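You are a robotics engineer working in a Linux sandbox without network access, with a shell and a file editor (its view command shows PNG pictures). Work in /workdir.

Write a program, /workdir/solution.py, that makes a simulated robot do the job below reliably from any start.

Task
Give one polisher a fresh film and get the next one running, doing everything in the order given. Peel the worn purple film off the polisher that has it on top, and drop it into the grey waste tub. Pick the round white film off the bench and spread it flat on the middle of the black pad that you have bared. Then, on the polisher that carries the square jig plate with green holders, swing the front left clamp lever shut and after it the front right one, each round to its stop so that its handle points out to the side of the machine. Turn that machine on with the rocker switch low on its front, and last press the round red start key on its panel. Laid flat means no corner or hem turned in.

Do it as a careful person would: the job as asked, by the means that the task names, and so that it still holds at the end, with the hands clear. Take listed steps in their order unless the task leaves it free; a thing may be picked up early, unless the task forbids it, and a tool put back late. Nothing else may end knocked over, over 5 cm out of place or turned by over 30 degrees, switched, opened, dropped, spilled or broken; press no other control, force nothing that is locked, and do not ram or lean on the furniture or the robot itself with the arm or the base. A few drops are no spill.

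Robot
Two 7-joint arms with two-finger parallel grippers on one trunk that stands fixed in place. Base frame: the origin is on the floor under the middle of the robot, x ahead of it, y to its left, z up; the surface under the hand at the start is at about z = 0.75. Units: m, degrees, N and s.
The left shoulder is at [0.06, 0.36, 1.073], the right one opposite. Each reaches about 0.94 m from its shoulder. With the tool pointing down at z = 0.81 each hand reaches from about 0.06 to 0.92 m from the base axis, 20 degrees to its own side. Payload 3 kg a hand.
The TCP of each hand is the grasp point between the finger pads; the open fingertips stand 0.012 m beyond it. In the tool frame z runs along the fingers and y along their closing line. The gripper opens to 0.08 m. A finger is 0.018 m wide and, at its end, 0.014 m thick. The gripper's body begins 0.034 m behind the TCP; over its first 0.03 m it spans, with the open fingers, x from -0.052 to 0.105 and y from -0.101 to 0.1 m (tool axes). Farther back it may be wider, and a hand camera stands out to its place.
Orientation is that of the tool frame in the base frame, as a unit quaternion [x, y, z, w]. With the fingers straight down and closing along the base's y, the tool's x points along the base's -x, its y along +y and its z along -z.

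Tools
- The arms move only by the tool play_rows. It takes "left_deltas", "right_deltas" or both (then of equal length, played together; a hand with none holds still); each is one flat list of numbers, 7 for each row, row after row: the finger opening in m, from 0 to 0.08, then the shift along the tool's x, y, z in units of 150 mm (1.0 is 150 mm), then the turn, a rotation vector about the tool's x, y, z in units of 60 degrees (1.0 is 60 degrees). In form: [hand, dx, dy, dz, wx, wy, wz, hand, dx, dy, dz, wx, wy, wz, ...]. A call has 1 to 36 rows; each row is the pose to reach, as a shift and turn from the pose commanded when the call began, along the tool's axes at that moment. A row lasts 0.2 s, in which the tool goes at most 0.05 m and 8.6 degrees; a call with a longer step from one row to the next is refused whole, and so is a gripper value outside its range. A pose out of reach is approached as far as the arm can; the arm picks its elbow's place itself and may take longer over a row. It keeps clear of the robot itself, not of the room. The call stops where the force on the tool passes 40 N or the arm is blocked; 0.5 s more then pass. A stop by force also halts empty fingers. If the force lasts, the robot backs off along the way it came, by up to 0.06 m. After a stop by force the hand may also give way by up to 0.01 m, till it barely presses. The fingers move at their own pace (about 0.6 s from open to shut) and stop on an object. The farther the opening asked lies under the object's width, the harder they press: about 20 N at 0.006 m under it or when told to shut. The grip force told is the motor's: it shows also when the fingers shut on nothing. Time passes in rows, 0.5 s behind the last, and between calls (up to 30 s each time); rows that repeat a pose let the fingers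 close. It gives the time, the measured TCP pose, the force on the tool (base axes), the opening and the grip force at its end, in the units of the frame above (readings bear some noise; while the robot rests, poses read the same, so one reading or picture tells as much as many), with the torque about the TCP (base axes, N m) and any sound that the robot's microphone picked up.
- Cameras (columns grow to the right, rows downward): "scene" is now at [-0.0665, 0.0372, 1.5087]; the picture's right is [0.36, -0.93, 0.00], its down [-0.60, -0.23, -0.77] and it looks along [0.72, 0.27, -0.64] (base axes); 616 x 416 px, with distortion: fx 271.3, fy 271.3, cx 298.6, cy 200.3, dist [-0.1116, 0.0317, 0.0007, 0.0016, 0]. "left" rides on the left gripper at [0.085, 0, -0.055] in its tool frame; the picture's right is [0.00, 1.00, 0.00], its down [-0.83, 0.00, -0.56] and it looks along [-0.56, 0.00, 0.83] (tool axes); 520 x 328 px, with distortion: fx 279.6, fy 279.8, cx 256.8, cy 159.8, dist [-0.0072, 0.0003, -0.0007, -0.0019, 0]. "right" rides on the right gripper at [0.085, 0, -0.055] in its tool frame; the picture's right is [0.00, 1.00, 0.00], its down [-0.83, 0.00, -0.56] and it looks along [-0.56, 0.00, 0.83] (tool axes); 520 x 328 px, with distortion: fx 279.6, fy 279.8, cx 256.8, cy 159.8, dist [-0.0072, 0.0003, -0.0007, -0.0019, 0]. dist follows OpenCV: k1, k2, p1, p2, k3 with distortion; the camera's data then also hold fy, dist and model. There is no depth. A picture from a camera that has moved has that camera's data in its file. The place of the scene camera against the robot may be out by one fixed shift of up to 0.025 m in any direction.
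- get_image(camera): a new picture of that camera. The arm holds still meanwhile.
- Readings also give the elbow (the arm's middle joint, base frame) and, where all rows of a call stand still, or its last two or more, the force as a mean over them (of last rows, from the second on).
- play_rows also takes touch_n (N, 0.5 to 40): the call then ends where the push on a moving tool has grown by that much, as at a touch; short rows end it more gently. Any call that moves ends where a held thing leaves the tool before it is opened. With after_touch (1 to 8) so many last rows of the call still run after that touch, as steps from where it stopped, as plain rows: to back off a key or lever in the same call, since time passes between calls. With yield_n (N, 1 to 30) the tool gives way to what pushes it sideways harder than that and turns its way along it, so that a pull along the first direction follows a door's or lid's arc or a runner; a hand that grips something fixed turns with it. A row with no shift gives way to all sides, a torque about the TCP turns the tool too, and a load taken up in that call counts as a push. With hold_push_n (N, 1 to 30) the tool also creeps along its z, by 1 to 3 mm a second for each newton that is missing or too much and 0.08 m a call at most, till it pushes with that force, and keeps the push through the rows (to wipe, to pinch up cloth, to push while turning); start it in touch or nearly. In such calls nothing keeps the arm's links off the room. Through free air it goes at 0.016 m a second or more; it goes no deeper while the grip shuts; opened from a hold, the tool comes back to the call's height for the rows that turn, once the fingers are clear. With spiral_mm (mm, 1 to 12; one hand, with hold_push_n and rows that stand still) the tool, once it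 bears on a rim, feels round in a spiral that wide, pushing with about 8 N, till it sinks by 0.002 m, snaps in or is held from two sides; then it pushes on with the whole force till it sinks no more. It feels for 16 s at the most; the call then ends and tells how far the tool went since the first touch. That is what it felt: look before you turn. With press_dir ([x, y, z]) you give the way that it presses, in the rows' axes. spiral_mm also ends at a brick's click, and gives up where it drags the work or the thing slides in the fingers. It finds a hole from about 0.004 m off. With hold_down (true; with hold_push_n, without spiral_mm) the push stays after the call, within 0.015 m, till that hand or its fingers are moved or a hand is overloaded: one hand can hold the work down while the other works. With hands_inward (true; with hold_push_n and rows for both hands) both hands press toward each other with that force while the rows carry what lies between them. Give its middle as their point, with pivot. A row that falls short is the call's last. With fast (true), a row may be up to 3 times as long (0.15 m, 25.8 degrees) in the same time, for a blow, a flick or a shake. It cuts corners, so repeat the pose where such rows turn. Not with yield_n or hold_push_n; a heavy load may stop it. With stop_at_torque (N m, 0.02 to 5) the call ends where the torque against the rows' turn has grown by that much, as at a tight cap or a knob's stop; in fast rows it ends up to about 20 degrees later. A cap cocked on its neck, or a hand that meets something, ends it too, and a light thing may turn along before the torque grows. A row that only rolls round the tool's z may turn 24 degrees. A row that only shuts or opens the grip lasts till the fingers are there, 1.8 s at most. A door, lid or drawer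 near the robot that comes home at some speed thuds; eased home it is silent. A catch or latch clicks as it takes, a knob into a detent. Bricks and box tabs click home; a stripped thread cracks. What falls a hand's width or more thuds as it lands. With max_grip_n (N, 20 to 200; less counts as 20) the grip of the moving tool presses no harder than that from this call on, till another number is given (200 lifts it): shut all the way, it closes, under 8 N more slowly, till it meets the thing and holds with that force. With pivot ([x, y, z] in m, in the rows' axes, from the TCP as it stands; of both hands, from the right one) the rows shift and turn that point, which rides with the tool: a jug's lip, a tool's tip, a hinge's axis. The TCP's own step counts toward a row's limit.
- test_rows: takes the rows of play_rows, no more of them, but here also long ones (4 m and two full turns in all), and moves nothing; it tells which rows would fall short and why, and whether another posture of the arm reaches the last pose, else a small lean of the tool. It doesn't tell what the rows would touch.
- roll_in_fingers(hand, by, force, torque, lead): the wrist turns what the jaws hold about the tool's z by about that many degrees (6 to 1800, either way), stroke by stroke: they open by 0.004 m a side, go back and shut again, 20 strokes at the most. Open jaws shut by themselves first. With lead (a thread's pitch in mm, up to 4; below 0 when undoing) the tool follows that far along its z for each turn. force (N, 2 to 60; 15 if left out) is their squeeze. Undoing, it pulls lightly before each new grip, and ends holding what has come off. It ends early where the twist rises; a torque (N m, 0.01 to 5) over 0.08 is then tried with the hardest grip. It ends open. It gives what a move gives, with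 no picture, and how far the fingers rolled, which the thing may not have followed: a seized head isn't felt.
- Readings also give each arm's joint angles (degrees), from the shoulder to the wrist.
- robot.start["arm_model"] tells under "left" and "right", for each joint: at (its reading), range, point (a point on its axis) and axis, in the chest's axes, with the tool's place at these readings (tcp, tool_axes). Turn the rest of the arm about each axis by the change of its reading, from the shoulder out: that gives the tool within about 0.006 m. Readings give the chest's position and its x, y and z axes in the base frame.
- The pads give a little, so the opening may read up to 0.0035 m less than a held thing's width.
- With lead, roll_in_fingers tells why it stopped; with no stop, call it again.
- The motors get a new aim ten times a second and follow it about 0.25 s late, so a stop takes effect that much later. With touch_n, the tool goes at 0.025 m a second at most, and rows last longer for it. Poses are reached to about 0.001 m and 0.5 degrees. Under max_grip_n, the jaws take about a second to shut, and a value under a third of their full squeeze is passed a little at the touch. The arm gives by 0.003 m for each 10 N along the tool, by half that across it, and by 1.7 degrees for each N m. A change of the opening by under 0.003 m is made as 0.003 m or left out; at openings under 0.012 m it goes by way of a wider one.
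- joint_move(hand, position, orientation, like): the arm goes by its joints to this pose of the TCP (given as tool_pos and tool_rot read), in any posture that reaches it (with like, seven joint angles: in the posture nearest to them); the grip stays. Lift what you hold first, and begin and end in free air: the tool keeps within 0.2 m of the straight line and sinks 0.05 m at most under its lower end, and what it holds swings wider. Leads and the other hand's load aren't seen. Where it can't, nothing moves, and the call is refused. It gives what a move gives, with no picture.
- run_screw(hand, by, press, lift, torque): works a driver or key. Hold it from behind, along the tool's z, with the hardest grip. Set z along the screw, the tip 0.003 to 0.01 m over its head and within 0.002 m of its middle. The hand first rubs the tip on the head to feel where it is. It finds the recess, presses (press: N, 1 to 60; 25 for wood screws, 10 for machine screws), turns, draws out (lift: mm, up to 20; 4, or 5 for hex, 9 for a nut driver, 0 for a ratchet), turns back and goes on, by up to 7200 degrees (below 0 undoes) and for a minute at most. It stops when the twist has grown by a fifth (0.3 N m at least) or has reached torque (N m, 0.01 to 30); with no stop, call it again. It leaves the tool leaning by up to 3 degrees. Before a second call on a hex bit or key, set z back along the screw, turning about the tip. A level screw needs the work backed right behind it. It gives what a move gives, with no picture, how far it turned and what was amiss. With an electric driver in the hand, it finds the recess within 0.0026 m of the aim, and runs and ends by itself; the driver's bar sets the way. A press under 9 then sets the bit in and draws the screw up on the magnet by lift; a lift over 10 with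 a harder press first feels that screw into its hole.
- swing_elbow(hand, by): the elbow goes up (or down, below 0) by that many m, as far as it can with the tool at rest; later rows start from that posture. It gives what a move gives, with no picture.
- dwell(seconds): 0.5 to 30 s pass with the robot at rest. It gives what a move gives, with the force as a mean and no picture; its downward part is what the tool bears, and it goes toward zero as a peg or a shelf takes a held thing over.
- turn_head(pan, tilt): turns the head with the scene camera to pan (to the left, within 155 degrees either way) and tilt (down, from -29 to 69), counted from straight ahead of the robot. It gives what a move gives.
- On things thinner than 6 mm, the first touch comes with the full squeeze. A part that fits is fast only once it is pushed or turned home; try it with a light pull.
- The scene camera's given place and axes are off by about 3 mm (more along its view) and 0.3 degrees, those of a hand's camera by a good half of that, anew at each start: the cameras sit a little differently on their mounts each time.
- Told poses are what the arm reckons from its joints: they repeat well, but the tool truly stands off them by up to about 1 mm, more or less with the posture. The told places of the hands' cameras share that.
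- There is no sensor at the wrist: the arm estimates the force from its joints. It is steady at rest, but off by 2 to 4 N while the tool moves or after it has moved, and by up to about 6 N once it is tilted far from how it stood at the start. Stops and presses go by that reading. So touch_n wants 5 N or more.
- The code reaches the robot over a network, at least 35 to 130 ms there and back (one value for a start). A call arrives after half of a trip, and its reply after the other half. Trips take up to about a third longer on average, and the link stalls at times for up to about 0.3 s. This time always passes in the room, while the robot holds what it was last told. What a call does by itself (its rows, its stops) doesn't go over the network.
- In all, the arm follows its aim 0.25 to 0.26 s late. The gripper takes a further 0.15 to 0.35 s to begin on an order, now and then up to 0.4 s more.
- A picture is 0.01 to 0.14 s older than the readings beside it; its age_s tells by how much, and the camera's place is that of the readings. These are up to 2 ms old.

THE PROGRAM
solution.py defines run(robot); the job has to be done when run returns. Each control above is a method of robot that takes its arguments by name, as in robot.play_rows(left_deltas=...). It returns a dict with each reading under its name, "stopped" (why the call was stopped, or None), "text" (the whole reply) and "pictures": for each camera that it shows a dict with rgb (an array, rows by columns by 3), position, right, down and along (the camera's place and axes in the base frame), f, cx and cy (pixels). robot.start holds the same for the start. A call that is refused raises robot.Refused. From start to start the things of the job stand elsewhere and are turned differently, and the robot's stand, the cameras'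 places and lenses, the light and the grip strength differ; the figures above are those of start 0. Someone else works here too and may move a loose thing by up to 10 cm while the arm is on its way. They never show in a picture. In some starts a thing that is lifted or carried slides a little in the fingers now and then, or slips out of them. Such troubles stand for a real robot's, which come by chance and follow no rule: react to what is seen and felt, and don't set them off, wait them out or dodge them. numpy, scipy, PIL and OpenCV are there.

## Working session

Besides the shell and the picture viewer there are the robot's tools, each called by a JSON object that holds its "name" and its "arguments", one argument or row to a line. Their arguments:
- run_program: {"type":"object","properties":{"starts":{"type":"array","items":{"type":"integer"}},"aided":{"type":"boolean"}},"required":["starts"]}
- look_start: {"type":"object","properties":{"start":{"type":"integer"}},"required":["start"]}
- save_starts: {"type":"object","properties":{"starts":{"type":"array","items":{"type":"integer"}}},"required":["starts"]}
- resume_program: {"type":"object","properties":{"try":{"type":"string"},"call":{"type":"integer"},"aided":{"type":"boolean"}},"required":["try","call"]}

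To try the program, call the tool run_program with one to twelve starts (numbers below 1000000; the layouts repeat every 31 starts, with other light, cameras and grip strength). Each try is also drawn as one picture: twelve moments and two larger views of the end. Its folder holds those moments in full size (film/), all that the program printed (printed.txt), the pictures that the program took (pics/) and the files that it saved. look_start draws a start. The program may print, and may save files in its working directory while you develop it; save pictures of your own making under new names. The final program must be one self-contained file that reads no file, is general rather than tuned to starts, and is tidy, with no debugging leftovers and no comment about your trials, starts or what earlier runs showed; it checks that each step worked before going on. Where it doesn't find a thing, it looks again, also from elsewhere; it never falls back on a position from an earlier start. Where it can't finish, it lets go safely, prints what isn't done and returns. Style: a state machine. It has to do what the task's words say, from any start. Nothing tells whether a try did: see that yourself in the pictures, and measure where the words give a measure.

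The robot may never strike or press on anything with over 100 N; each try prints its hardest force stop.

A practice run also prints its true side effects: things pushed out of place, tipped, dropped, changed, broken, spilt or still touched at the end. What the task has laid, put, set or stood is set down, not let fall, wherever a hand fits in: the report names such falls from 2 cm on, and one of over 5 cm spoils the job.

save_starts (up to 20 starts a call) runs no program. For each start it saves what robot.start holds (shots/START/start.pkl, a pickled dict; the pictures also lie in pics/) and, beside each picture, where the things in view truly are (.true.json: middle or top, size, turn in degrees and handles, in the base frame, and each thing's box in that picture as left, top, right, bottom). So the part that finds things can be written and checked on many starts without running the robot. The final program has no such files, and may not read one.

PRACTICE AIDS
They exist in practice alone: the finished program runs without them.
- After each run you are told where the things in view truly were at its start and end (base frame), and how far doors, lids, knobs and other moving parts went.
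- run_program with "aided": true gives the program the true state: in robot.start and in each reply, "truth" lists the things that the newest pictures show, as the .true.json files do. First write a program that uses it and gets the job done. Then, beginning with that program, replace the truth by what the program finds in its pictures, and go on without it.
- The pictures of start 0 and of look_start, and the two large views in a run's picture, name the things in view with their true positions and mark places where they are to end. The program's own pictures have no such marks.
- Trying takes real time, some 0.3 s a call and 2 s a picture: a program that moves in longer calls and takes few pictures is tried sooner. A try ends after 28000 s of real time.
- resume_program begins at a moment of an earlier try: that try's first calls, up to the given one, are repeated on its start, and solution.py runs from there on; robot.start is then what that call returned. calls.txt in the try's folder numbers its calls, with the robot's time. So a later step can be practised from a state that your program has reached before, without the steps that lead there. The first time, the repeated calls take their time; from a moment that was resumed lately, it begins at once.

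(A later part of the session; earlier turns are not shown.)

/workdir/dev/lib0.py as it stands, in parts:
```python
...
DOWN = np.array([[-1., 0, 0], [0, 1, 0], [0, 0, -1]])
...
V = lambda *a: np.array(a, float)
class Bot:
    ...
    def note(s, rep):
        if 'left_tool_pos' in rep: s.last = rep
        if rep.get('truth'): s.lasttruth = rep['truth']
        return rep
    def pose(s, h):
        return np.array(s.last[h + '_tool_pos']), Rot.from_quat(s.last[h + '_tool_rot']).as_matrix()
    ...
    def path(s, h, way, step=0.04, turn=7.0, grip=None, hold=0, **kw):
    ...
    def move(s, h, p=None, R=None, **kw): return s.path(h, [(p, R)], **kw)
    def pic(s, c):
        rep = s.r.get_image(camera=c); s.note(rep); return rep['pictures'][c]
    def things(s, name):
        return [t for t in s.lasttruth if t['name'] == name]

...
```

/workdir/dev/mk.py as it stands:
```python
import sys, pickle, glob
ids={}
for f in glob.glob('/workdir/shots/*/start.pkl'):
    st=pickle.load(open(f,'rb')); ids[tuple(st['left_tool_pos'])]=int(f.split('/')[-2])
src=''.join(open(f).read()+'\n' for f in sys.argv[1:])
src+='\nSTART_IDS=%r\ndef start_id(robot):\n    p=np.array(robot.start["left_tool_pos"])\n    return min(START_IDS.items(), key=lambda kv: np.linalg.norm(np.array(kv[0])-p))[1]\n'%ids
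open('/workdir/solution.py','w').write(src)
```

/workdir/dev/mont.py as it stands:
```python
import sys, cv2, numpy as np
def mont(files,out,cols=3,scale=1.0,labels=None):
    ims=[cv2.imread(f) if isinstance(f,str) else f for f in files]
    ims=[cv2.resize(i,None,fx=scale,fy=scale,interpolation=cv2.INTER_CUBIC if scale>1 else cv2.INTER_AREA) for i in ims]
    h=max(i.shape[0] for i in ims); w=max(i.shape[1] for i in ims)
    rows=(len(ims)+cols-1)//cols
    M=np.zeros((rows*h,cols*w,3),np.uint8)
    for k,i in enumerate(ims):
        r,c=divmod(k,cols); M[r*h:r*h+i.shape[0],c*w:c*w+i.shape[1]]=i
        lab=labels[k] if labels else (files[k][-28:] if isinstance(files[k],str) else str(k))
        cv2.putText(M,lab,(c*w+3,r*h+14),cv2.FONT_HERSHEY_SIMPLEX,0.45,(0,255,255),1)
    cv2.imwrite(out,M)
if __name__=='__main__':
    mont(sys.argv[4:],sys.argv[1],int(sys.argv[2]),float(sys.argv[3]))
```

```bash
cd /workdir; python3 dev/mont.py dev/m1.png 3 1.0 $(ls runs/008_start12/pics/*left.png | tail -12 | head -9)
```

```text
(no output)
```

View /workdir/dev/m1.png

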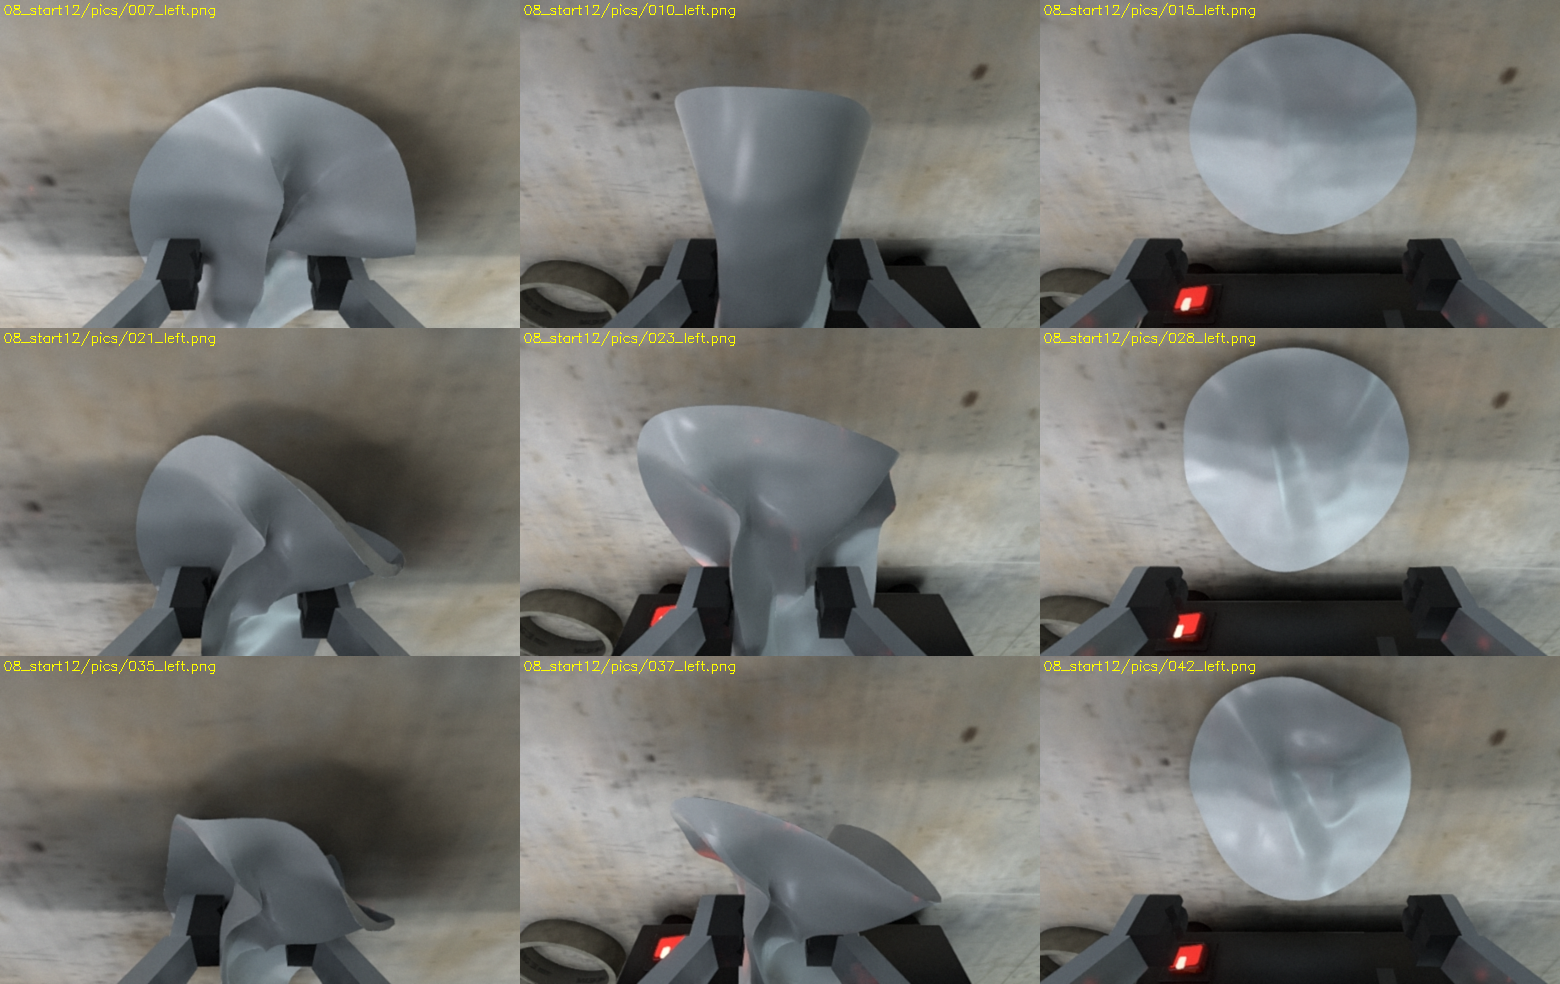

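```bash
cd /workdir; cat > dev/e7.py <<'E'
def film(b, near):
    return min(b.things('polishing film'), key=lambda t: np.linalg.norm(V(*t['centre'])-near))
def films(b, tag, near):
    t = film(b, near)
    print('   ', tag, t['centre'], 'top', t['top_z'], [c[2] for c in t['own_corners']], t['lies_open'], 'gap', b.last['left_finger_gap'], b.last['left_gripper_force'], 'z', b.last['left_tool_pos'][2], b.last['left_ft_force'][2], b.last['stopped'] or '')
    return V(*t['centre'])
def pinch(b, c, F, shuts, tag=''):
    R = DOWN
    p = c.copy(); p[2]=0.75
    b.move('left', p+V(0,0,0.04), R, grip=0.08, hold=2)
    b.move('left', p+V(0,0,0.016), R, step=0.012)
    b.move('left', None, None, hold=6, hold_push_n=F)
    for shut in shuts:
        b.move('left', None, None, grip=shut, hold=0, hold_push_n=F)
        films(b, tag, c)
        b.pic('left')
    b.move('left', p+V(0,0,0.06), R, step=0.004, hold=2)
    b.pic('left'); films(b, tag+' up', c)
    b.move('left', p+V(0,0,0.03), R, step=0.008); films(b, tag+' down', c)
    b.move('left', None, None, grip=0.08, hold=1); films(b, tag+' open', c)
    b.move('left', p+V(0,0,0.08), DOWN, step=0.012, hold=2); b.pic('left'); return films(b, tag+' after', c)
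def run(robot):
    b = Bot(robot)
    fs = sorted([V(*t['centre']) for t in b.things('polishing film')], key=lambda p: p[2]); w, seat = fs[0], fs[-1]
    b.path('left', [(V(w[0]-0.04,w[1],1.12),DOWN),(w+V(0,0,0.06),DOWN)])
    for shuts in [(0.075,0.068),(0.072,0.06),(0.066,0.053)]:
        w = pinch(b, w, 4, shuts, tag=str(shuts))
E
python3 dev/mk.py dev/lib0.py dev/e7.py
```

```text
(no output)
```

{"name": "run_program", "arguments": {
  "starts": [12],
  "aided": true
}}

```text
start 12: the program ran to its end; ended at 50 s after 40 calls; force stops 0; side effects: none; picture: runs/009_start12/film.png
truly, at the start (base frame, m): polishing film middle [0.812, 0.419, 1.019], its own corners [[0.767, 0.464, 1.019], [0.767, 0.374, 1.019], [0.857, 0.374, 1.019], [0.857, 0.464, 1.019]], 100% lying open; waste water tub middle [0.525, 0.062, 0.8], turned -3.0 degrees; polishing film middle [0.54, 0.4, 0.75], its own corners [[0.495, 0.445, 0.75], [0.495, 0.355, 0.75], [0.585, 0.355, 0.75], [0.585, 0.445, 0.75]], 100% lying open; first polisher pad seat top [0.812, 0.419, 1.019], turned -90.0 degrees; front left clamp lever middle [0.708, 0.014, 1.043], turned to 115.0 degrees (shut 0.0, open 115.0); front right clamp lever middle [0.702, -0.162, 1.043], turned to 115.0 degrees (shut 0.0, open 115.0); mains switch middle [0.639, -0.152, 0.785], turned to -12.0 degrees (shut -12.0, open 12.0); start key middle [0.659, -0.125, 0.87], slid to -0.0 (shut 0.0, open 0.001); front right clamp lever middle [0.697, 0.324, 1.043], turned to 112.0 degrees (shut 0.0, open 115.0); front left clamp lever middle [0.701, 0.501, 1.043], turned to 115.0 degrees (shut 0.0, open 115.0); green-holder polishing jig middle [0.811, -0.073, 1.029], turned -91.0 degrees; rubber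 polishing pad middle [0.812, 0.419, 1.016], turned -90.0 degrees; platen middle [0.812, 0.419, 1.008], turned to -0.0 degrees (shut 0.0, open 360.0)
truly, at the end (base frame, m): polishing film middle [0.812, 0.419, 1.019], its own corners [[0.767, 0.464, 1.019], [0.767, 0.374, 1.019], [0.857, 0.374, 1.019], [0.857, 0.464, 1.019]], 100% lying open; waste water tub middle [0.525, 0.062, 0.8], turned -3.0 degrees; polishing film middle [0.54, 0.402, 0.75], its own corners [[0.493, 0.445, 0.751], [0.497, 0.355, 0.75], [0.586, 0.359, 0.75], [0.583, 0.449, 0.75]], 100% lying open; first polisher pad seat top [0.812, 0.419, 1.019], turned -90.0 degrees; front left clamp lever middle [0.708, 0.014, 1.043], turned to 115.0 degrees (shut 0.0, open 115.0); front right clamp lever middle [0.702, -0.162, 1.043], turned to 115.0 degrees (shut 0.0, open 115.0); mains switch middle [0.639, -0.152, 0.785], turned to -12.0 degrees (shut -12.0, open 12.0); start key middle [0.659, -0.125, 0.87], slid to -0.0 (shut 0.0, open 0.001); mains switch middle [0.634, 0.334, 0.785], turned to 12.0 degrees (shut -12.0, open 12.0); masking tape roll middle [0.694, 0.223, 0.76], turned -60.0 degrees; first fibre polisher middle [0.78, 0.416, 0.912], turned -90.0 degrees; front right clamp lever middle [0.697, 0.324, 1.043], turned to 112.0 degrees (shut 0.0, open 115.0); water bottle middle [0.663, 0.117, 0.828], turned -70.0 degrees; bottle cap middle [0.663, 0.117, 0.902], turned -70.0 degrees; platen middle [0.812, 0.419, 1.008], turned to -0.0 degrees (shut 0.0, open 360.0); rubber polishing pad middle [0.812, 0.419, 1.016], turned -90.0 degrees
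truly, parts that move: front left clamp lever turns from 0 (shut) to 115 (open) degrees: 115 at the start, 115 to 115 on the way, 115 at the end; front right clamp lever turns from 0 (shut) to 115 (open) degrees: 115 at the start, 115 to 115 on the way, 115 at the end; mains switch turns from -12 (shut) to 12 (open) degrees: -12 at the start, -12 to -12 on the way, -12 at the end; start key slides from 0 (shut) to 1 (open) mm: -0 at the start, -0 to -0 on the way, -0 at the end; front right clamp lever turns from 0 (shut) to 115 (open) degrees: 112 at the start, 112 to 112 on the way, 112 at the end; front left clamp lever turns from 0 (shut) to 115 (open) degrees: 115 at the start, 115 to 115 on the way, 115 at the end; platen turns from 0 (shut) to 360 (open) degrees: -0 at the start, -0 to -0 on the way, -0 at the end; front left clamp lever turns from 0 (shut) to 115 (open) degrees: 115 at the start, 115 to 115 on the way, 115 at the end
    (0.075, 0.068) [0.54, 0.4, 0.752] top 0.757 [0.75, 0.75, 0.75, 0.75] 1.0 gap 0.074 0.1 z 0.7632 4.5 
    (0.075, 0.068) [0.541, 0.4, 0.755] top 0.77 [0.75, 0.75, 0.75, 0.75] 1.0 gap 0.0661 0.6 z 0.7632 4.6 
    (0.075, 0.068) up [0.54, 0.401, 0.75] top 0.75 [0.75, 0.75, 0.75, 0.75] 1.0 gap 0.068 0.0 z 0.8091 -0.6 
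    (0.075, 0.068) down [0.54, 0.401, 0.75] top 0.75 [0.75, 0.75, 0.75, 0.75] 1.0 gap 0.068 0.0 z 0.7804 1.0 
    (0.075, 0.068) open [0.54, 0.401, 0.75] top 0.75 [0.75, 0.75, 0.75, 0.75] 1.0 gap 0.08 0.0 z 0.7804 0.8 
    (0.075, 0.068) after [0.54, 0.401, 0.75] top 0.75 [0.75, 0.75, 0.75, 0.75] 1.0 gap 0.08 0.1 z 0.8299 -1.2 
    (0.072, 0.06) [0.54, 0.401, 0.752] top 0.756 [0.75, 0.75, 0.75, 0.75] 1.0 gap 0.0699 0.1 z 0.7633 3.7 
    (0.072, 0.06) [0.54, 0.401, 0.754] top 0.765 [0.75, 0.75, 0.75, 0.75] 1.0 gap 0.06 0.6 z 0.7633 3.9 
    (0.072, 0.06) up [0.54, 0.4, 0.75] top 0.75 [0.75, 0.75, 0.75, 0.75] 1.0 gap 0.0599 0.0 z 0.8086 -2.5 
    (0.072, 0.06) down [0.54, 0.4, 0.75] top 0.75 [0.75, 0.75, 0.75, 0.75] 1.0 gap 0.0599 0.0 z 0.78 1.4 
    (0.072, 0.06) open [0.54, 0.4, 0.75] top 0.75 [0.75, 0.75, 0.75, 0.75] 1.0 gap 0.0799 0.1 z 0.78 1.3 
    (0.072, 0.06) after [0.54, 0.4, 0.75] top 0.75 [0.75, 0.75, 0.75, 0.75] 1.0 gap 0.0799 0.1 z 0.8302 -1.5 
    (0.066, 0.053) [0.54, 0.4, 0.754] top 0.762 [0.75, 0.75, 0.75, 0.75] 1.0 gap 0.0652 0.5 z 0.7631 5.7 
    (0.066, 0.053) [0.54, 0.4, 0.757] top 0.771 [0.75, 0.751, 0.75, 0.751] 0.91 gap 0.0525 0.6 z 0.7631 3.8 
    (0.066, 0.053) up [0.54, 0.402, 0.75] top 0.751 [0.751, 0.75, 0.75, 0.75] 1.0 gap 0.0523 0.0 z 0.8096 -0.2 
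    (0.066, 0.053) down [0.54, 0.402, 0.75] top 0.751 [0.751, 0.75, 0.75, 0.75] 1.0 gap 0.0523 0.0 z 0.779 1.8 
    (0.066, 0.053) open [0.54, 0.402, 0.75] top 0.751 [0.751, 0.75, 0.75, 0.75] 1.0 gap 0.08 0.1 z 0.7791 1.3 
    (0.066, 0.053) after [0.54, 0.402, 0.75] top 0.751 [0.751, 0.75, 0.75, 0.75] 1.0 gap 0.08 0.1 z 0.8302 -1.0
```

```bash
cd /workdir; python3 dev/mont.py dev/m1.png 3 0.9 $(ls runs/009_start12/pics/*left.png | tail -12 | sed -n '1p;2p;5p;6p;9p;10p')
```

```text
(no output)
```

View /workdir/dev/m1.png

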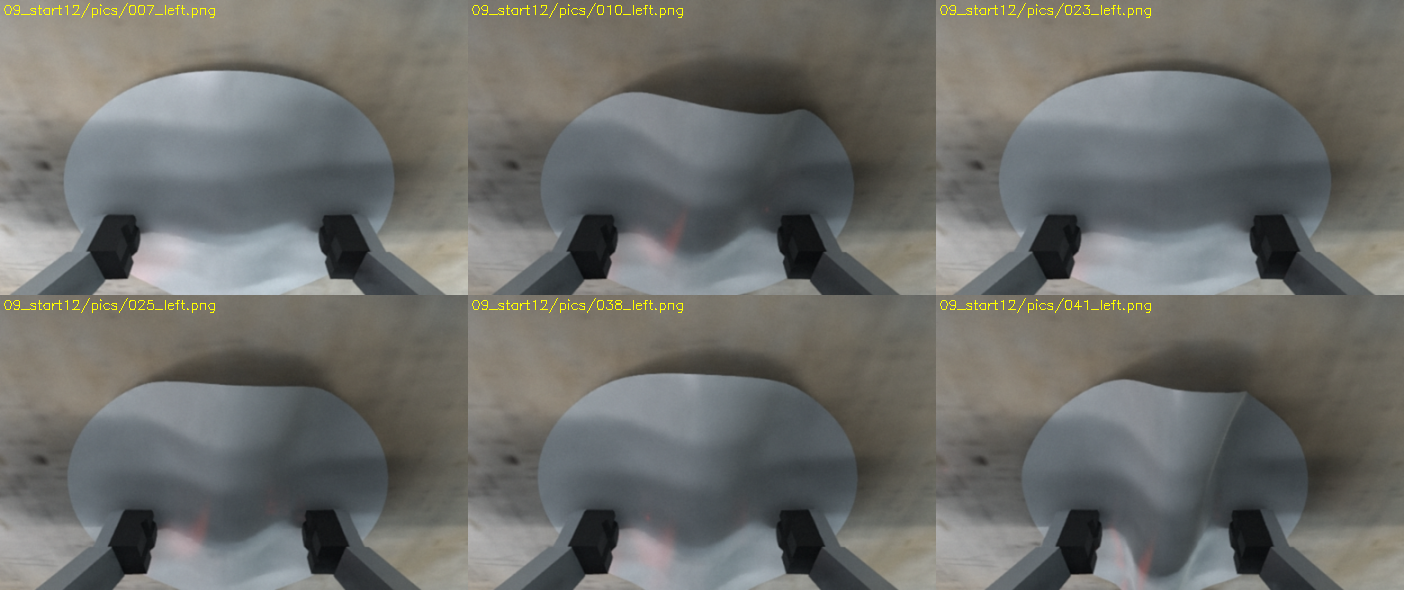

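```bash
cd /workdir; cat > dev/e8.py <<'E'
def film(b, near):
    return min(b.things('polishing film'), key=lambda t: np.linalg.norm(V(*t['centre'])-near))
def films(b, tag, near):
    t = film(b, near); oc=np.array(t['own_corners'])
    print('   ', tag, t['centre'], 'top', t['top_z'], [c[2] for c in t['own_corners']], t['lies_open'], 'w %.3f'%np.ptp(oc[:,1]), 'gap', b.last['left_finger_gap'], b.last['left_gripper_force'], 'z', b.last['left_tool_pos'][2], b.last['left_ft_force'][2], b.last['stopped'] or '')
    return V(*t['centre'])
def pinch(b, c, F, shuts, stages, tag=''):
    R = DOWN
    p = c.copy(); p[2]=0.75
    b.move('left', p+V(0,0,0.04), R, grip=0.08, hold=2)
    b.move('left', p+V(0,0,0.016), R, step=0.012)
    b.move('left', None, None, hold=6, hold_push_n=F)
    for shut in shuts:
        b.move('left', None, None, grip=shut, hold=0, hold_push_n=F)
        films(b, tag, c)
    b.pic('left')
    for dz, g in stages:
        b.move('left', b.pose('left')[0]+V(0,0,dz), R); films(b, 'lift', c)
        b.move('left', None, None, grip=g); films(b, 'shut', c)
    b.pic('left')
    b.move('left', p+V(0,0,0.10), R, step=0.006, hold=2)
    b.pic('left'); films(b, tag+' up', c)
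    b.note(b.r.dwell(seconds=4)); films(b, tag+' wait', c)
    b.move('left', p+V(0,0,0.05), R, step=0.008); films(b, tag+' down', c)
    b.move('left', None, None, grip=0.08, hold=1); films(b, tag+' open', c)
    b.move('left', p+V(0,0,0.08), DOWN, step=0.012, hold=2); b.pic('left'); return films(b, tag+' after', c)
def run(robot):
    b = Bot(robot)
    fs = sorted([V(*t['centre']) for t in b.things('polishing film')], key=lambda p: p[2]); w, seat = fs[0], fs[-1]
    b.path('left', [(V(w[0]-0.04,w[1],1.12),DOWN),(w+V(0,0,0.06),DOWN)])
    w = pinch(b, w, 5, (0.072,0.064,0.056), [(0.003,0.049),(0.003,0.042),(0.003,0.035)], tag='A')
    w = pinch(b, w, 5, (0.072,0.064,0.056,0.048), [(0.004,0.033)], tag='B')
E
python3 dev/mk.py dev/lib0.py dev/e8.py
```

```text
(no output)
```

{"name": "run_program", "arguments": {
  "starts": [12],
  "aided": true
}}

```text
start 12: the program ran to its end; ended at 59 s after 40 calls; force stops 0; side effects: none; picture: runs/010_start12/film.png
truly, at the start (base frame, m): polishing film middle [0.812, 0.419, 1.019], its own corners [[0.767, 0.464, 1.019], [0.767, 0.374, 1.019], [0.857, 0.374, 1.019], [0.857, 0.464, 1.019]], 100% lying open; waste water tub middle [0.525, 0.062, 0.8], turned -3.0 degrees; polishing film middle [0.54, 0.4, 0.75], its own corners [[0.495, 0.445, 0.75], [0.495, 0.355, 0.75], [0.585, 0.355, 0.75], [0.585, 0.445, 0.75]], 100% lying open; first polisher pad seat top [0.812, 0.419, 1.019], turned -90.0 degrees; front left clamp lever middle [0.708, 0.014, 1.043], turned to 115.0 degrees (shut 0.0, open 115.0); front right clamp lever middle [0.702, -0.162, 1.043], turned to 115.0 degrees (shut 0.0, open 115.0); mains switch middle [0.639, -0.152, 0.785], turned to -12.0 degrees (shut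 -12.0, open 12.0); start key middle [0.659, -0.125, 0.87], slid to -0.0 (shut 0.0, open 0.001); front right clamp lever middle [0.697, 0.324, 1.043], turned to 112.0 degrees (shut 0.0, open 115.0); front left clamp lever middle [0.701, 0.501, 1.043], turned to 115.0 degrees (shut 0.0, open 115.0); green-holder polishing jig middle [0.811, -0.073, 1.029], turned -91.0 degrees; rubber polishing pad middle [0.812, 0.419, 1.016], turned -90.0 degrees; platen middle [0.812, 0.419, 1.008], turned to -0.0 degrees (shut 0.0, open 360.0)
truly, at the end (base frame, m): polishing film middle [0.812, 0.419, 1.019], its own corners [[0.767, 0.464, 1.019], [0.767, 0.374, 1.019], [0.857, 0.374, 1.019], [0.857, 0.464, 1.019]], 100% lying open; waste water tub middle [0.525, 0.062, 0.8], turned -3.0 degrees; polishing film middle [0.539, 0.406, 0.75], its own corners [[0.49, 0.446, 0.752], [0.498, 0.357, 0.75], [0.588, 0.366, 0.75], [0.579, 0.455, 0.751]], 100% lying open; first polisher pad seat top [0.812, 0.419, 1.019], turned -90.0 degrees; front left clamp lever middle [0.708, 0.014, 1.043], turned to 115.0 degrees (shut 0.0, open 115.0); front right clamp lever middle [0.702, -0.162, 1.043], turned to 115.0 degrees (shut 0.0, open 115.0); mains switch middle [0.639, -0.152, 0.785], turned to -12.0 degrees (shut -12.0, open 12.0); start key middle [0.659, -0.125, 0.87], slid to -0.0 (shut 0.0, open 0.001); mains switch middle [0.634, 0.334, 0.785], turned to 12.0 degrees (shut -12.0, open 12.0); masking tape roll middle [0.694, 0.223, 0.76], turned -60.0 degrees; first fibre polisher middle [0.78, 0.416, 0.912], turned -90.0 degrees; front right clamp lever middle [0.697, 0.324, 1.043], turned to 112.0 degrees (shut 0.0, open 115.0); water bottle middle [0.663, 0.117, 0.828], turned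 -70.0 degrees; bottle cap middle [0.663, 0.117, 0.902], turned -70.0 degrees; platen middle [0.812, 0.419, 1.008], turned to -0.0 degrees (shut 0.0, open 360.0); rubber polishing pad middle [0.812, 0.419, 1.016], turned -90.0 degrees
truly, parts that move: front left clamp lever turns from 0 (shut) to 115 (open) degrees: 115 at the start, 115 to 115 on the way, 115 at the end; front right clamp lever turns from 0 (shut) to 115 (open) degrees: 115 at the start, 115 to 115 on the way, 115 at the end; mains switch turns from -12 (shut) to 12 (open) degrees: -12 at the start, -12 to -12 on the way, -12 at the end; start key slides from 0 (shut) to 1 (open) mm: -0 at the start, -0 to -0 on the way, -0 at the end; front right clamp lever turns from 0 (shut) to 115 (open) degrees: 112 at the start, 112 to 112 on the way, 112 at the end; front left clamp lever turns from 0 (shut) to 115 (open) degrees: 115 at the start, 115 to 115 on the way, 115 at the end; platen turns from 0 (shut) to 360 (open) degrees: -0 at the start, -0 to -0 on the way, -0 at the end; front left clamp lever turns from 0 (shut) to 115 (open) degrees: 115 at the start, 115 to 115 on the way, 115 at the end
 0.75, 0.75] 1.0 w 0.088 gap 0.0619 0.8 z 0.7632 5.9 
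    A [0.541, 0.399, 0.755] top 0.767 [0.75, 0.75, 0.75, 0.75] 0.97 w 0.080 gap 0.0541 0.6 z 0.7632 6.9 
    lift [0.54, 0.399, 0.75] top 0.75 [0.75, 0.75, 0.75, 0.75] 1.0 w 0.090 gap 0.0559 0.1 z 0.7644 0.8 
    shut [0.54, 0.399, 0.75] top 0.75 [0.75, 0.75, 0.75, 0.75] 1.0 w 0.090 gap 0.0489 0.1 z 0.7647 1.3 
    lift [0.54, 0.399, 0.75] top 0.75 [0.75, 0.75, 0.75, 0.75] 1.0 w 0.090 gap 0.0489 0.0 z 0.7673 -1.2 
    shut [0.54, 0.399, 0.75] top 0.75 [0.75, 0.75, 0.75, 0.75] 1.0 w 0.090 gap 0.0419 0.0 z 0.7673 -1.3 
    lift [0.54, 0.399, 0.75] top 0.75 [0.75, 0.75, 0.75, 0.75] 1.0 w 0.090 gap 0.0419 0.0 z 0.7704 -0.8 
    shut [0.54, 0.399, 0.75] top 0.75 [0.75, 0.75, 0.75, 0.75] 1.0 w 0.090 gap 0.0349 0.0 z 0.7705 -0.8 
    A up [0.54, 0.399, 0.75] top 0.75 [0.75, 0.75, 0.75, 0.75] 1.0 w 0.090 gap 0.0349 0.1 z 0.8502 -0.6 
    A wait [0.54, 0.399, 0.75] top 0.75 [0.75, 0.75, 0.75, 0.75] 1.0 w 0.090 gap 0.0349 0.0 z 0.8501 -0.7 
    A down [0.54, 0.399, 0.75] top 0.75 [0.75, 0.75, 0.75, 0.75] 1.0 w 0.090 gap 0.0349 0.0 z 0.7999 1.2 
    A open [0.54, 0.399, 0.75] top 0.75 [0.75, 0.75, 0.75, 0.75] 1.0 w 0.090 gap 0.08 0.1 z 0.7998 1.1 
    A after [0.54, 0.399, 0.75] top 0.75 [0.75, 0.75, 0.75, 0.75] 1.0 w 0.090 gap 0.08 0.2 z 0.8302 -1.6 
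    B [0.54, 0.402, 0.752] top 0.756 [0.75, 0.75, 0.75, 0.75] 1.0 w 0.090 gap 0.07 0.5 z 0.7632 4.8 
    B [0.54, 0.402, 0.753] top 0.759 [0.75, 0.75, 0.75, 0.75] 1.0 w 0.088 gap 0.0636 0.2 z 0.7632 4.6 
    B [0.54, 0.402, 0.756] top 0.768 [0.75, 0.751, 0.75, 0.75] 0.95 w 0.078 gap 0.0539 0.8 z 0.7632 5.7 
    B [0.54, 0.402, 0.757] top 0.771 [0.75, 0.751, 0.75, 0.751] 0.9 w 0.073 gap 0.0479 0.1 z 0.7632 5.9 
    lift [0.54, 0.402, 0.759] top 0.773 [0.75, 0.75, 0.75, 0.75] 0.89 w 0.073 gap 0.048 0.7 z 0.7651 -0.7 
    shut [0.54, 0.399, 0.759] top 0.777 [0.75, 0.75, 0.75, 0.75] 0.8 w 0.062 gap 0.0312 0.0 z 0.7654 -0.4 
    B up [0.54, 0.399, 0.839] top 0.859 [0.825, 0.824, 0.828, 0.821] 0.63 w 0.059 gap 0.0312 0.1 z 0.8498 -1.3 
    B wait [0.54, 0.399, 0.839] top 0.859 [0.824, 0.824, 0.828, 0.821] 0.63 w 0.059 gap 0.0312 0.5 z 0.8497 -1.2 
    B down [0.54, 0.399, 0.789] top 0.809 [0.775, 0.775, 0.779, 0.772] 0.62 w 0.059 gap 0.0312 0.5 z 0.8006 1.3 
    B open [0.539, 0.406, 0.75] top 0.752 [0.752, 0.75, 0.75, 0.751] 1.0 w 0.098 gap 0.08 0.1 z 0.8005 1.1 
    B after [0.539, 0.406, 0.75] top 0.752 [0.752, 0.75, 0.75, 0.751] 1.0 w 0.098 gap 0.08 0.0 z 0.8297 -0.8
```

```bash
cd /workdir; python3 dev/mont.py dev/m1.png 4 0.9 $(ls runs/010_start12/pics/*left.png | tail -4); cat runs/010_start12/calls.txt | tail -19 | tr '\n' ';'
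```

```text
22 32.2 s get_image;23 33.5 s play_rows;24 34.7 s play_rows;25 36.6 s play_rows;26 38.5 s play_rows;27 40.0 s play_rows;28 41.8 s play_rows;29 43.5 s play_rows;30 43.5 s get_image;31 44.3 s play_rows;32 45.6 s play_rows;33 45.6 s get_image;34 49.6 s play_rows;35 49.6 s get_image;36 54.2 s dwell;37 56.1 s play_rows;38 57.7 s play_rows;39 59.2 s play_rows;40 59.3 s get_image;
```

View /workdir/dev/m1.png

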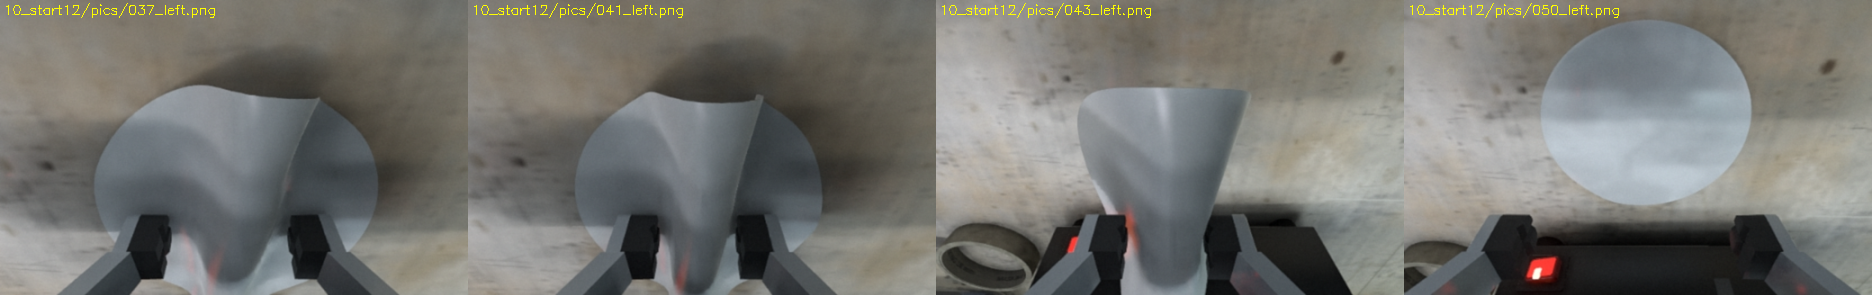

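```bash
cd /workdir; cat > dev/kin.py <<'E'
import numpy as np, pickle
from scipy.spatial.transform import Rotation as Rot
class Arm:
    def __init__(s, start, hand):
        m = start['arm_model'][hand]
        C = np.array(start['chest axes']).T; c = np.array(start['chest position'])
        s.q0 = np.radians(m['at']); s.lim = np.radians(m['range'])
        s.pt = np.array(m['point']) @ C.T + c; s.ax = np.array(m['axis']) @ C.T
        s.ax /= np.linalg.norm(s.ax, axis=1)[:, None]
        s.tcp = C @ np.array(m['tcp']) + c; s.R = Rot.from_matrix(C @ np.array(m['tool_axes']).T).as_matrix()
    def fk(s, q):
        R = np.eye(3); t = np.zeros(3); P = []; A = []
        for i in range(7):
            P.append(R @ s.pt[i] + t); A.append(R @ s.ax[i])
            Ri = Rot.from_rotvec(s.ax[i] * (q[i] - s.q0[i])).as_matrix()
            t = t + R @ (s.pt[i] - Ri @ s.pt[i]); R = R @ Ri
        p = R @ s.tcp + t; P = np.array(P); A = np.array(A)
        J = np.vstack([np.cross(A, p - P).T, A.T])
        return p, R @ s.R, J, P
    def ik(s, p, R, q):
        q = q.copy()
        for it in range(80):
            a, A, J, P = s.fk(q)
            e = np.r_[p - a, 0.3*Rot.from_matrix(R @ A.T).as_rotvec()]
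            if np.linalg.norm(e) < 2e-4: return q
            J = J.copy(); J[3:] *= 0.3
            d = J.T @ np.linalg.solve(J @ J.T + 1e-4 * np.eye(6), e)
            q = np.clip(q + d * min(1, 0.3 / np.abs(d).max()), s.lim[:, 0] + 0.05, s.lim[:, 1] - 0.05)
    def sv(s, q):
        J = s.fk(q)[2].copy(); J[3:] *= 0.3
        return np.linalg.svd(J)[1][-1]
if __name__ == '__main__':
    np.set_printoptions(precision=2, suppress=True, linewidth=200)
    st = pickle.load(open('shots/12/start.pkl', 'rb')); A = Arm(st, 'left')
    for q in ([-3.6, 18.4, -1.2, 157.2, 5.2, 4.3, -9.9], [2.6, 15.6, 0.2, 165.1, 3.8, -0.8, -1.0], [-2.9, 26.5, -1.4, 138.5, 2.4, 14.9, -6.4],[-2.6, 30.1, -2.9, 81.9, 1.6, 67.8, -5.7]):
        p, R, J, P = A.fk(np.radians(q)); print(np.round(p,4).tolist(), 'sv %.3f' % A.sv(np.radians(q)), P[3], P[4])
    DOWN = np.diag([-1., 1, -1]); rng = np.random.default_rng(0)
    for tgt in [(0.29,0.45),(0.34,0.4),(0.39,0.4),(0.44,0.35)]:
        print(tgt); sols = []
        for k in range(250):
            q = A.ik(np.array([*tgt, 0.763]), DOWN, rng.uniform(A.lim[:, 0], A.lim[:, 1]))
            if q is not None and A.fk(q)[3][3][2]>1.0: sols.append(q)
        sols.sort(key=lambda q: A.fk(q)[3][3][1])
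        for q in sols[::max(1,len(sols)//9)]:
            p, R, J, P = A.fk(q); print('  ', np.degrees(q).round(0), 'sv %.3f' % A.sv(q), 'elbow', P[3], 'wrist', P[4])
E
python3 dev/kin.py
```

```text
[0.4361, 0.3997, 0.7638] sv 0.061 [0.24 0.37 1.35] [0.35 0.38 0.97]
[0.3906, 0.3496, 0.7637] sv 0.050 [0.22 0.35 1.36] [0.3  0.35 0.97]
[0.5409, 0.3996, 0.763] sv 0.095 [0.27 0.37 1.32] [0.45 0.39 0.97]
[0.7633, 0.4194, 1.0316] sv 0.097 [0.29 0.37 1.31] [0.67 0.41 1.24]
(0.29, 0.45)
   [ 97.  78. -65. 171. 113.  74. -75.] sv 0.113 elbow [0.1  0.04 1.11] wrist [0.27 0.37 0.97]
   [-92. -61. 113. 169. 107.  58. -80.] sv 0.109 elbow [0.15 0.07 1.2 ] wrist [0.28 0.36 0.97]
   [-159.  -17.  160.  165.  100.    6.  -98.] sv 0.032 elbow [0.22 0.33 1.35] wrist [0.3  0.36 0.97]
   [-161.  -28.  126.  167.  -80.  -22.   47.] sv 0.027 elbow [0.26 0.36 1.33] wrist [0.23 0.51 0.97]
   [ -18.   20.  -18.  156. -129.   -8.   94.] sv 0.027 elbow [0.22 0.44 1.34] wrist [0.3  0.54 0.97]
   [ -45.   16.    3.  164. -101.    1.   59.] sv 0.022 elbow [0.18 0.48 1.35] wrist [0.24 0.53 0.97]
   [ 110.  -35. -120.  166.   81.  -30.  -94.] sv 0.039 elbow [0.2  0.54 1.31] wrist [0.3  0.36 0.97]
   [-108.   31.   57.  167. -100.   26.   47.] sv 0.066 elbow [0.07 0.57 1.32] wrist [0.23 0.51 0.97]
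   [-140.   79.   65.  171. -113.   75.   31.] sv 0.111 elbow [-0.13  0.62  1.1 ] wrist [0.21 0.5  0.97]
   [  42.  -75. -114.  171. -112.   72.   33.] sv 0.115 elbow [-0.12  0.63  1.12] wrist [0.22 0.5  0.97]
(0.34, 0.4)
   [104.  83. -67. 165. 110.  77. -62.] sv 0.125 elbow [0.06 0.03 1.08] wrist [0.3  0.32 0.97]
   [-70. -95. 115. 166. 115.  89. -58.] sv 0.113 elbow [0.03 0.04 1.01] wrist [0.29 0.33 0.97]
   [-82. -70. 112. 164. 105.  65. -66.] sv 0.129 elbow [0.09 0.05 1.15] wrist [0.3  0.32 0.97]
   [ 50.  21. -37. 162.  88.  12. -73.] sv 0.043 elbow [0.21 0.26 1.34] wrist [0.31 0.32 0.97]
   [-150.  -17.  161.  163.   84.    6.  -72.] sv 0.030 elbow [0.22 0.3  1.35] wrist [0.31 0.32 0.97]
   [ -4.  15. -14. 171. -34.  -6.  17.] sv 0.033 elbow [0.22 0.39 1.36] wrist [0.26 0.43 0.97]
   [-50.  33.  54. 157.  95. -26. -96.] sv 0.035 elbow [0.25 0.48 1.31] wrist [0.35 0.31 0.97]
   [-96.  38.  61. 163. -96.  33.  56.] sv 0.080 elbow [0.11 0.59 1.3 ] wrist [0.29 0.47 0.97]
   [-124.   91.   66.  166. -113.   85.   43.] sv 0.117 elbow [-0.05  0.66  1.04] wrist [0.28 0.46 0.97]
   [  63.  -74. -112.  165. -107.   69.   48.] sv 0.133 elbow [-0.01  0.67  1.13] wrist [0.28 0.47 0.97]
(0.39, 0.4)
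   [-82. -87. 110. 157. 107.  80. -61.] sv 0.140 elbow [0.1  0.04 1.06] wrist [0.35 0.32 0.97]
   [-79. -96. 110. 158. 111.  88. -58.] sv 0.131 elbow [0.08 0.04 1.01] wrist [0.34 0.33 0.97]
   [101.  96. -70. 158. 111.  88. -58.] sv 0.131 elbow [0.08 0.04 1.01] wrist [0.34 0.33 0.97]
   [ 77.  44. -62. 156.  90.  38. -67.] sv 0.095 elbow [0.19 0.13 1.27] wrist [0.36 0.32 0.97]
   [-153.  -19.  161.  159.   63.    7.  -54.] sv 0.036 elbow [0.23 0.31 1.35] wrist [0.34 0.33 0.97]
   [ -3.  16.   0. 164.  17.  -0. -19.] sv 0.046 elbow [0.23 0.37 1.35] wrist [0.31 0.37 0.97]
   [ 161.  -29. -161.  136.  150.  -19. -154.] sv 0.070 elbow [0.28 0.41 1.31] wrist [0.47 0.36 0.97]
   [ 140.  -19. -161.  159.  -63.    7.   40.] sv 0.036 elbow [0.21 0.45 1.35] wrist [0.32 0.46 0.97]
   [-89.  42.  61. 156. -89.  36.  53.] sv 0.090 elbow [0.14 0.6  1.28] wrist [0.34 0.47 0.97]
   [-113.   91.   70.  158. -109.   84.   46.] sv 0.136 elbow [0.01 0.68 1.04] wrist [0.33 0.46 0.97]
(0.44, 0.35)
   [ 99.  90. -73. 149. 105.  81. -52.] sv 0.152 elbow [0.09 0.04 1.05] wrist [0.39 0.28 0.97]
   [-79. -96. 107. 150. 108.  87. -50.] sv 0.147 elbow [0.08 0.04 1.02] wrist [0.38 0.28 0.97]
   [-91. -63. 112. 148.  93.  56. -55.] sv 0.136 elbow [0.14 0.06 1.19] wrist [0.39 0.28 0.97]
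   [ 54.  28. -39. 150.  67.  19. -47.] sv 0.063 elbow [0.22 0.23 1.32] wrist [0.38 0.29 0.97]
   [-149.  -21.  161.  153.   46.    9.  -33.] sv 0.050 elbow [0.23 0.29 1.34] wrist [0.37 0.3  0.97]
   [  11.   34.  -13.  125. -161.  -23. -198.] sv 0.091 elbow [0.3  0.33 1.29] wrist [0.52 0.38 0.97]
   [  4.  19.  -1. 157.   4.   5.  -2.] sv 0.062 elbow [0.24 0.35 1.35] wrist [0.35 0.35 0.97]
   [ 146.  -22. -156.  153.  -53.   11.   41.] sv 0.051 elbow [0.24 0.44 1.34] wrist [0.37 0.41 0.97]
   [ 109.  -41. -123.  149.  -81.   33.   57.] sv 0.092 elbow [0.2  0.57 1.28] wrist [0.39 0.42 0.97]
   [  82.  -96. -107.  150. -108.   87.   53.] sv 0.147 elbow [0.1  0.68 1.02] wrist [0.39 0.42 0.97]
```

```bash
cd /workdir; cat > dev/cam.py <<'E'
import numpy as np, cv2, json
class Cam:
    def __init__(s, d):
        s.d=d; s.c=np.array(d['position'],float); s.R=np.array([d['right'],d['down'],d['along']],float)
        u,_,vt=np.linalg.svd(s.R); s.R=u@vt
        s.K=np.array([[d['f'],0,d['cx']],[0,d.get('fy',d['f']),d['cy']],[0,0,1.]]); s.dist=np.array(d.get('dist',np.zeros(5)),float)
        s.rgb=d.get('rgb')
    def proj(s,P):
        P=np.atleast_2d(P).astype(float); Q=(P-s.c)@s.R.T
        return cv2.projectPoints(Q.reshape(-1,1,3),np.zeros(3),np.zeros(3),s.K,s.dist)[0].reshape(-1,2)
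    def rays(s,uv):
        n=cv2.undistortPoints(np.atleast_2d(uv).astype(float).reshape(-1,1,2),s.K,s.dist).reshape(-1,2)
        return np.c_[n,np.ones(len(n))]@s.R
    def plane(s,uv,p0,n=(0,0,1)):
        r=s.rays(uv); n=np.array(n,float); p0=np.array([0,0,p0]) if np.isscalar(p0) else np.array(p0)
        return s.c+r*((p0-s.c)@n/(r@n))[:,None]
    def ortho(s,o,u,v,w,h,res):
        a,b=np.meshgrid((np.arange(int(w/res))+.5)*res-w/2,(np.arange(int(h/res))+.5)*res-h/2)
        P=np.array(o)+a[...,None]*np.array(u)+b[...,None]*np.array(v)
        m=s.proj(P.reshape(-1,3)).reshape(*a.shape,2).astype(np.float32)
        return cv2.remap(s.rgb,m[...,0],m[...,1],cv2.INTER_CUBIC)
def load(path):
    path=path.replace('.png','')
    d=json.load(open(path+'.json')); d['rgb']=cv2.imread(path+'.png')[...,::-1].copy(); return Cam(d)
def grid(im,w,h,res,step=0.01):
    im=np.ascontiguousarray(im[...,::-1]); ov=im.copy()
    for k in range(-30,31):
        x=int(round((k*step+w/2)/res)); y=int(round((k*step+h/2)/res)); col=(0,255,255) if k%5==0 else (0,200,0)
        cv2.line(ov,(x,0),(x,im.shape[0]),col,1); cv2.line(ov,(0,y),(im.shape[1],y),col,1)
    return cv2.addWeighted(im,0.75,ov,0.25,0)
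E
cat > dev/t1.py <<'E'
import sys; sys.path.insert(0,'dev')
from cam import *; from mont import mont
ims=[]
c=load('runs/004_start0/pics/015_right'); c=load('runs/006_start0/pics/089_left'); c2=load('runs/003_start0/pics/007_left')
# vertical plane through back-left lever of machine 1
d=np.array([0.034,-0.026,0]); d/=np.linalg.norm(d)
ims.append(grid(c2.ortho([0.661,0.51,1.03],[0,-1,0],[0,0,-1],0.12,0.14,0.00025),0.12,0.14,0.00025))
c3=load('runs/004_start0/pics/015_right'); d=np.array([-0.042,0.01,0]); d/=np.linalg.norm(d)
ims.append(grid(c3.ortho([0.661,0.322,1.03],d,[0,0,-1],0.14,0.14,0.00025),0.14,0.14,0.00025))
c4=load('runs/003_start0/pics/016_right')
ya=np.radians(-0.9); r=np.array([np.sin(ya),-np.cos(ya),0]); f=np.array([np.cos(ya),np.sin(ya),0]); dn=-f*0.4226+np.array([0,0,-0.9063])
ims.append(grid(c4.ortho([0.608,-0.125,0.87],r,dn,0.16,0.14,0.00025),0.16,0.14,0.00025))
mont(ims,'dev/m1.png',3,1)
E
python3 dev/t1.py
```

```text
(no output)
```

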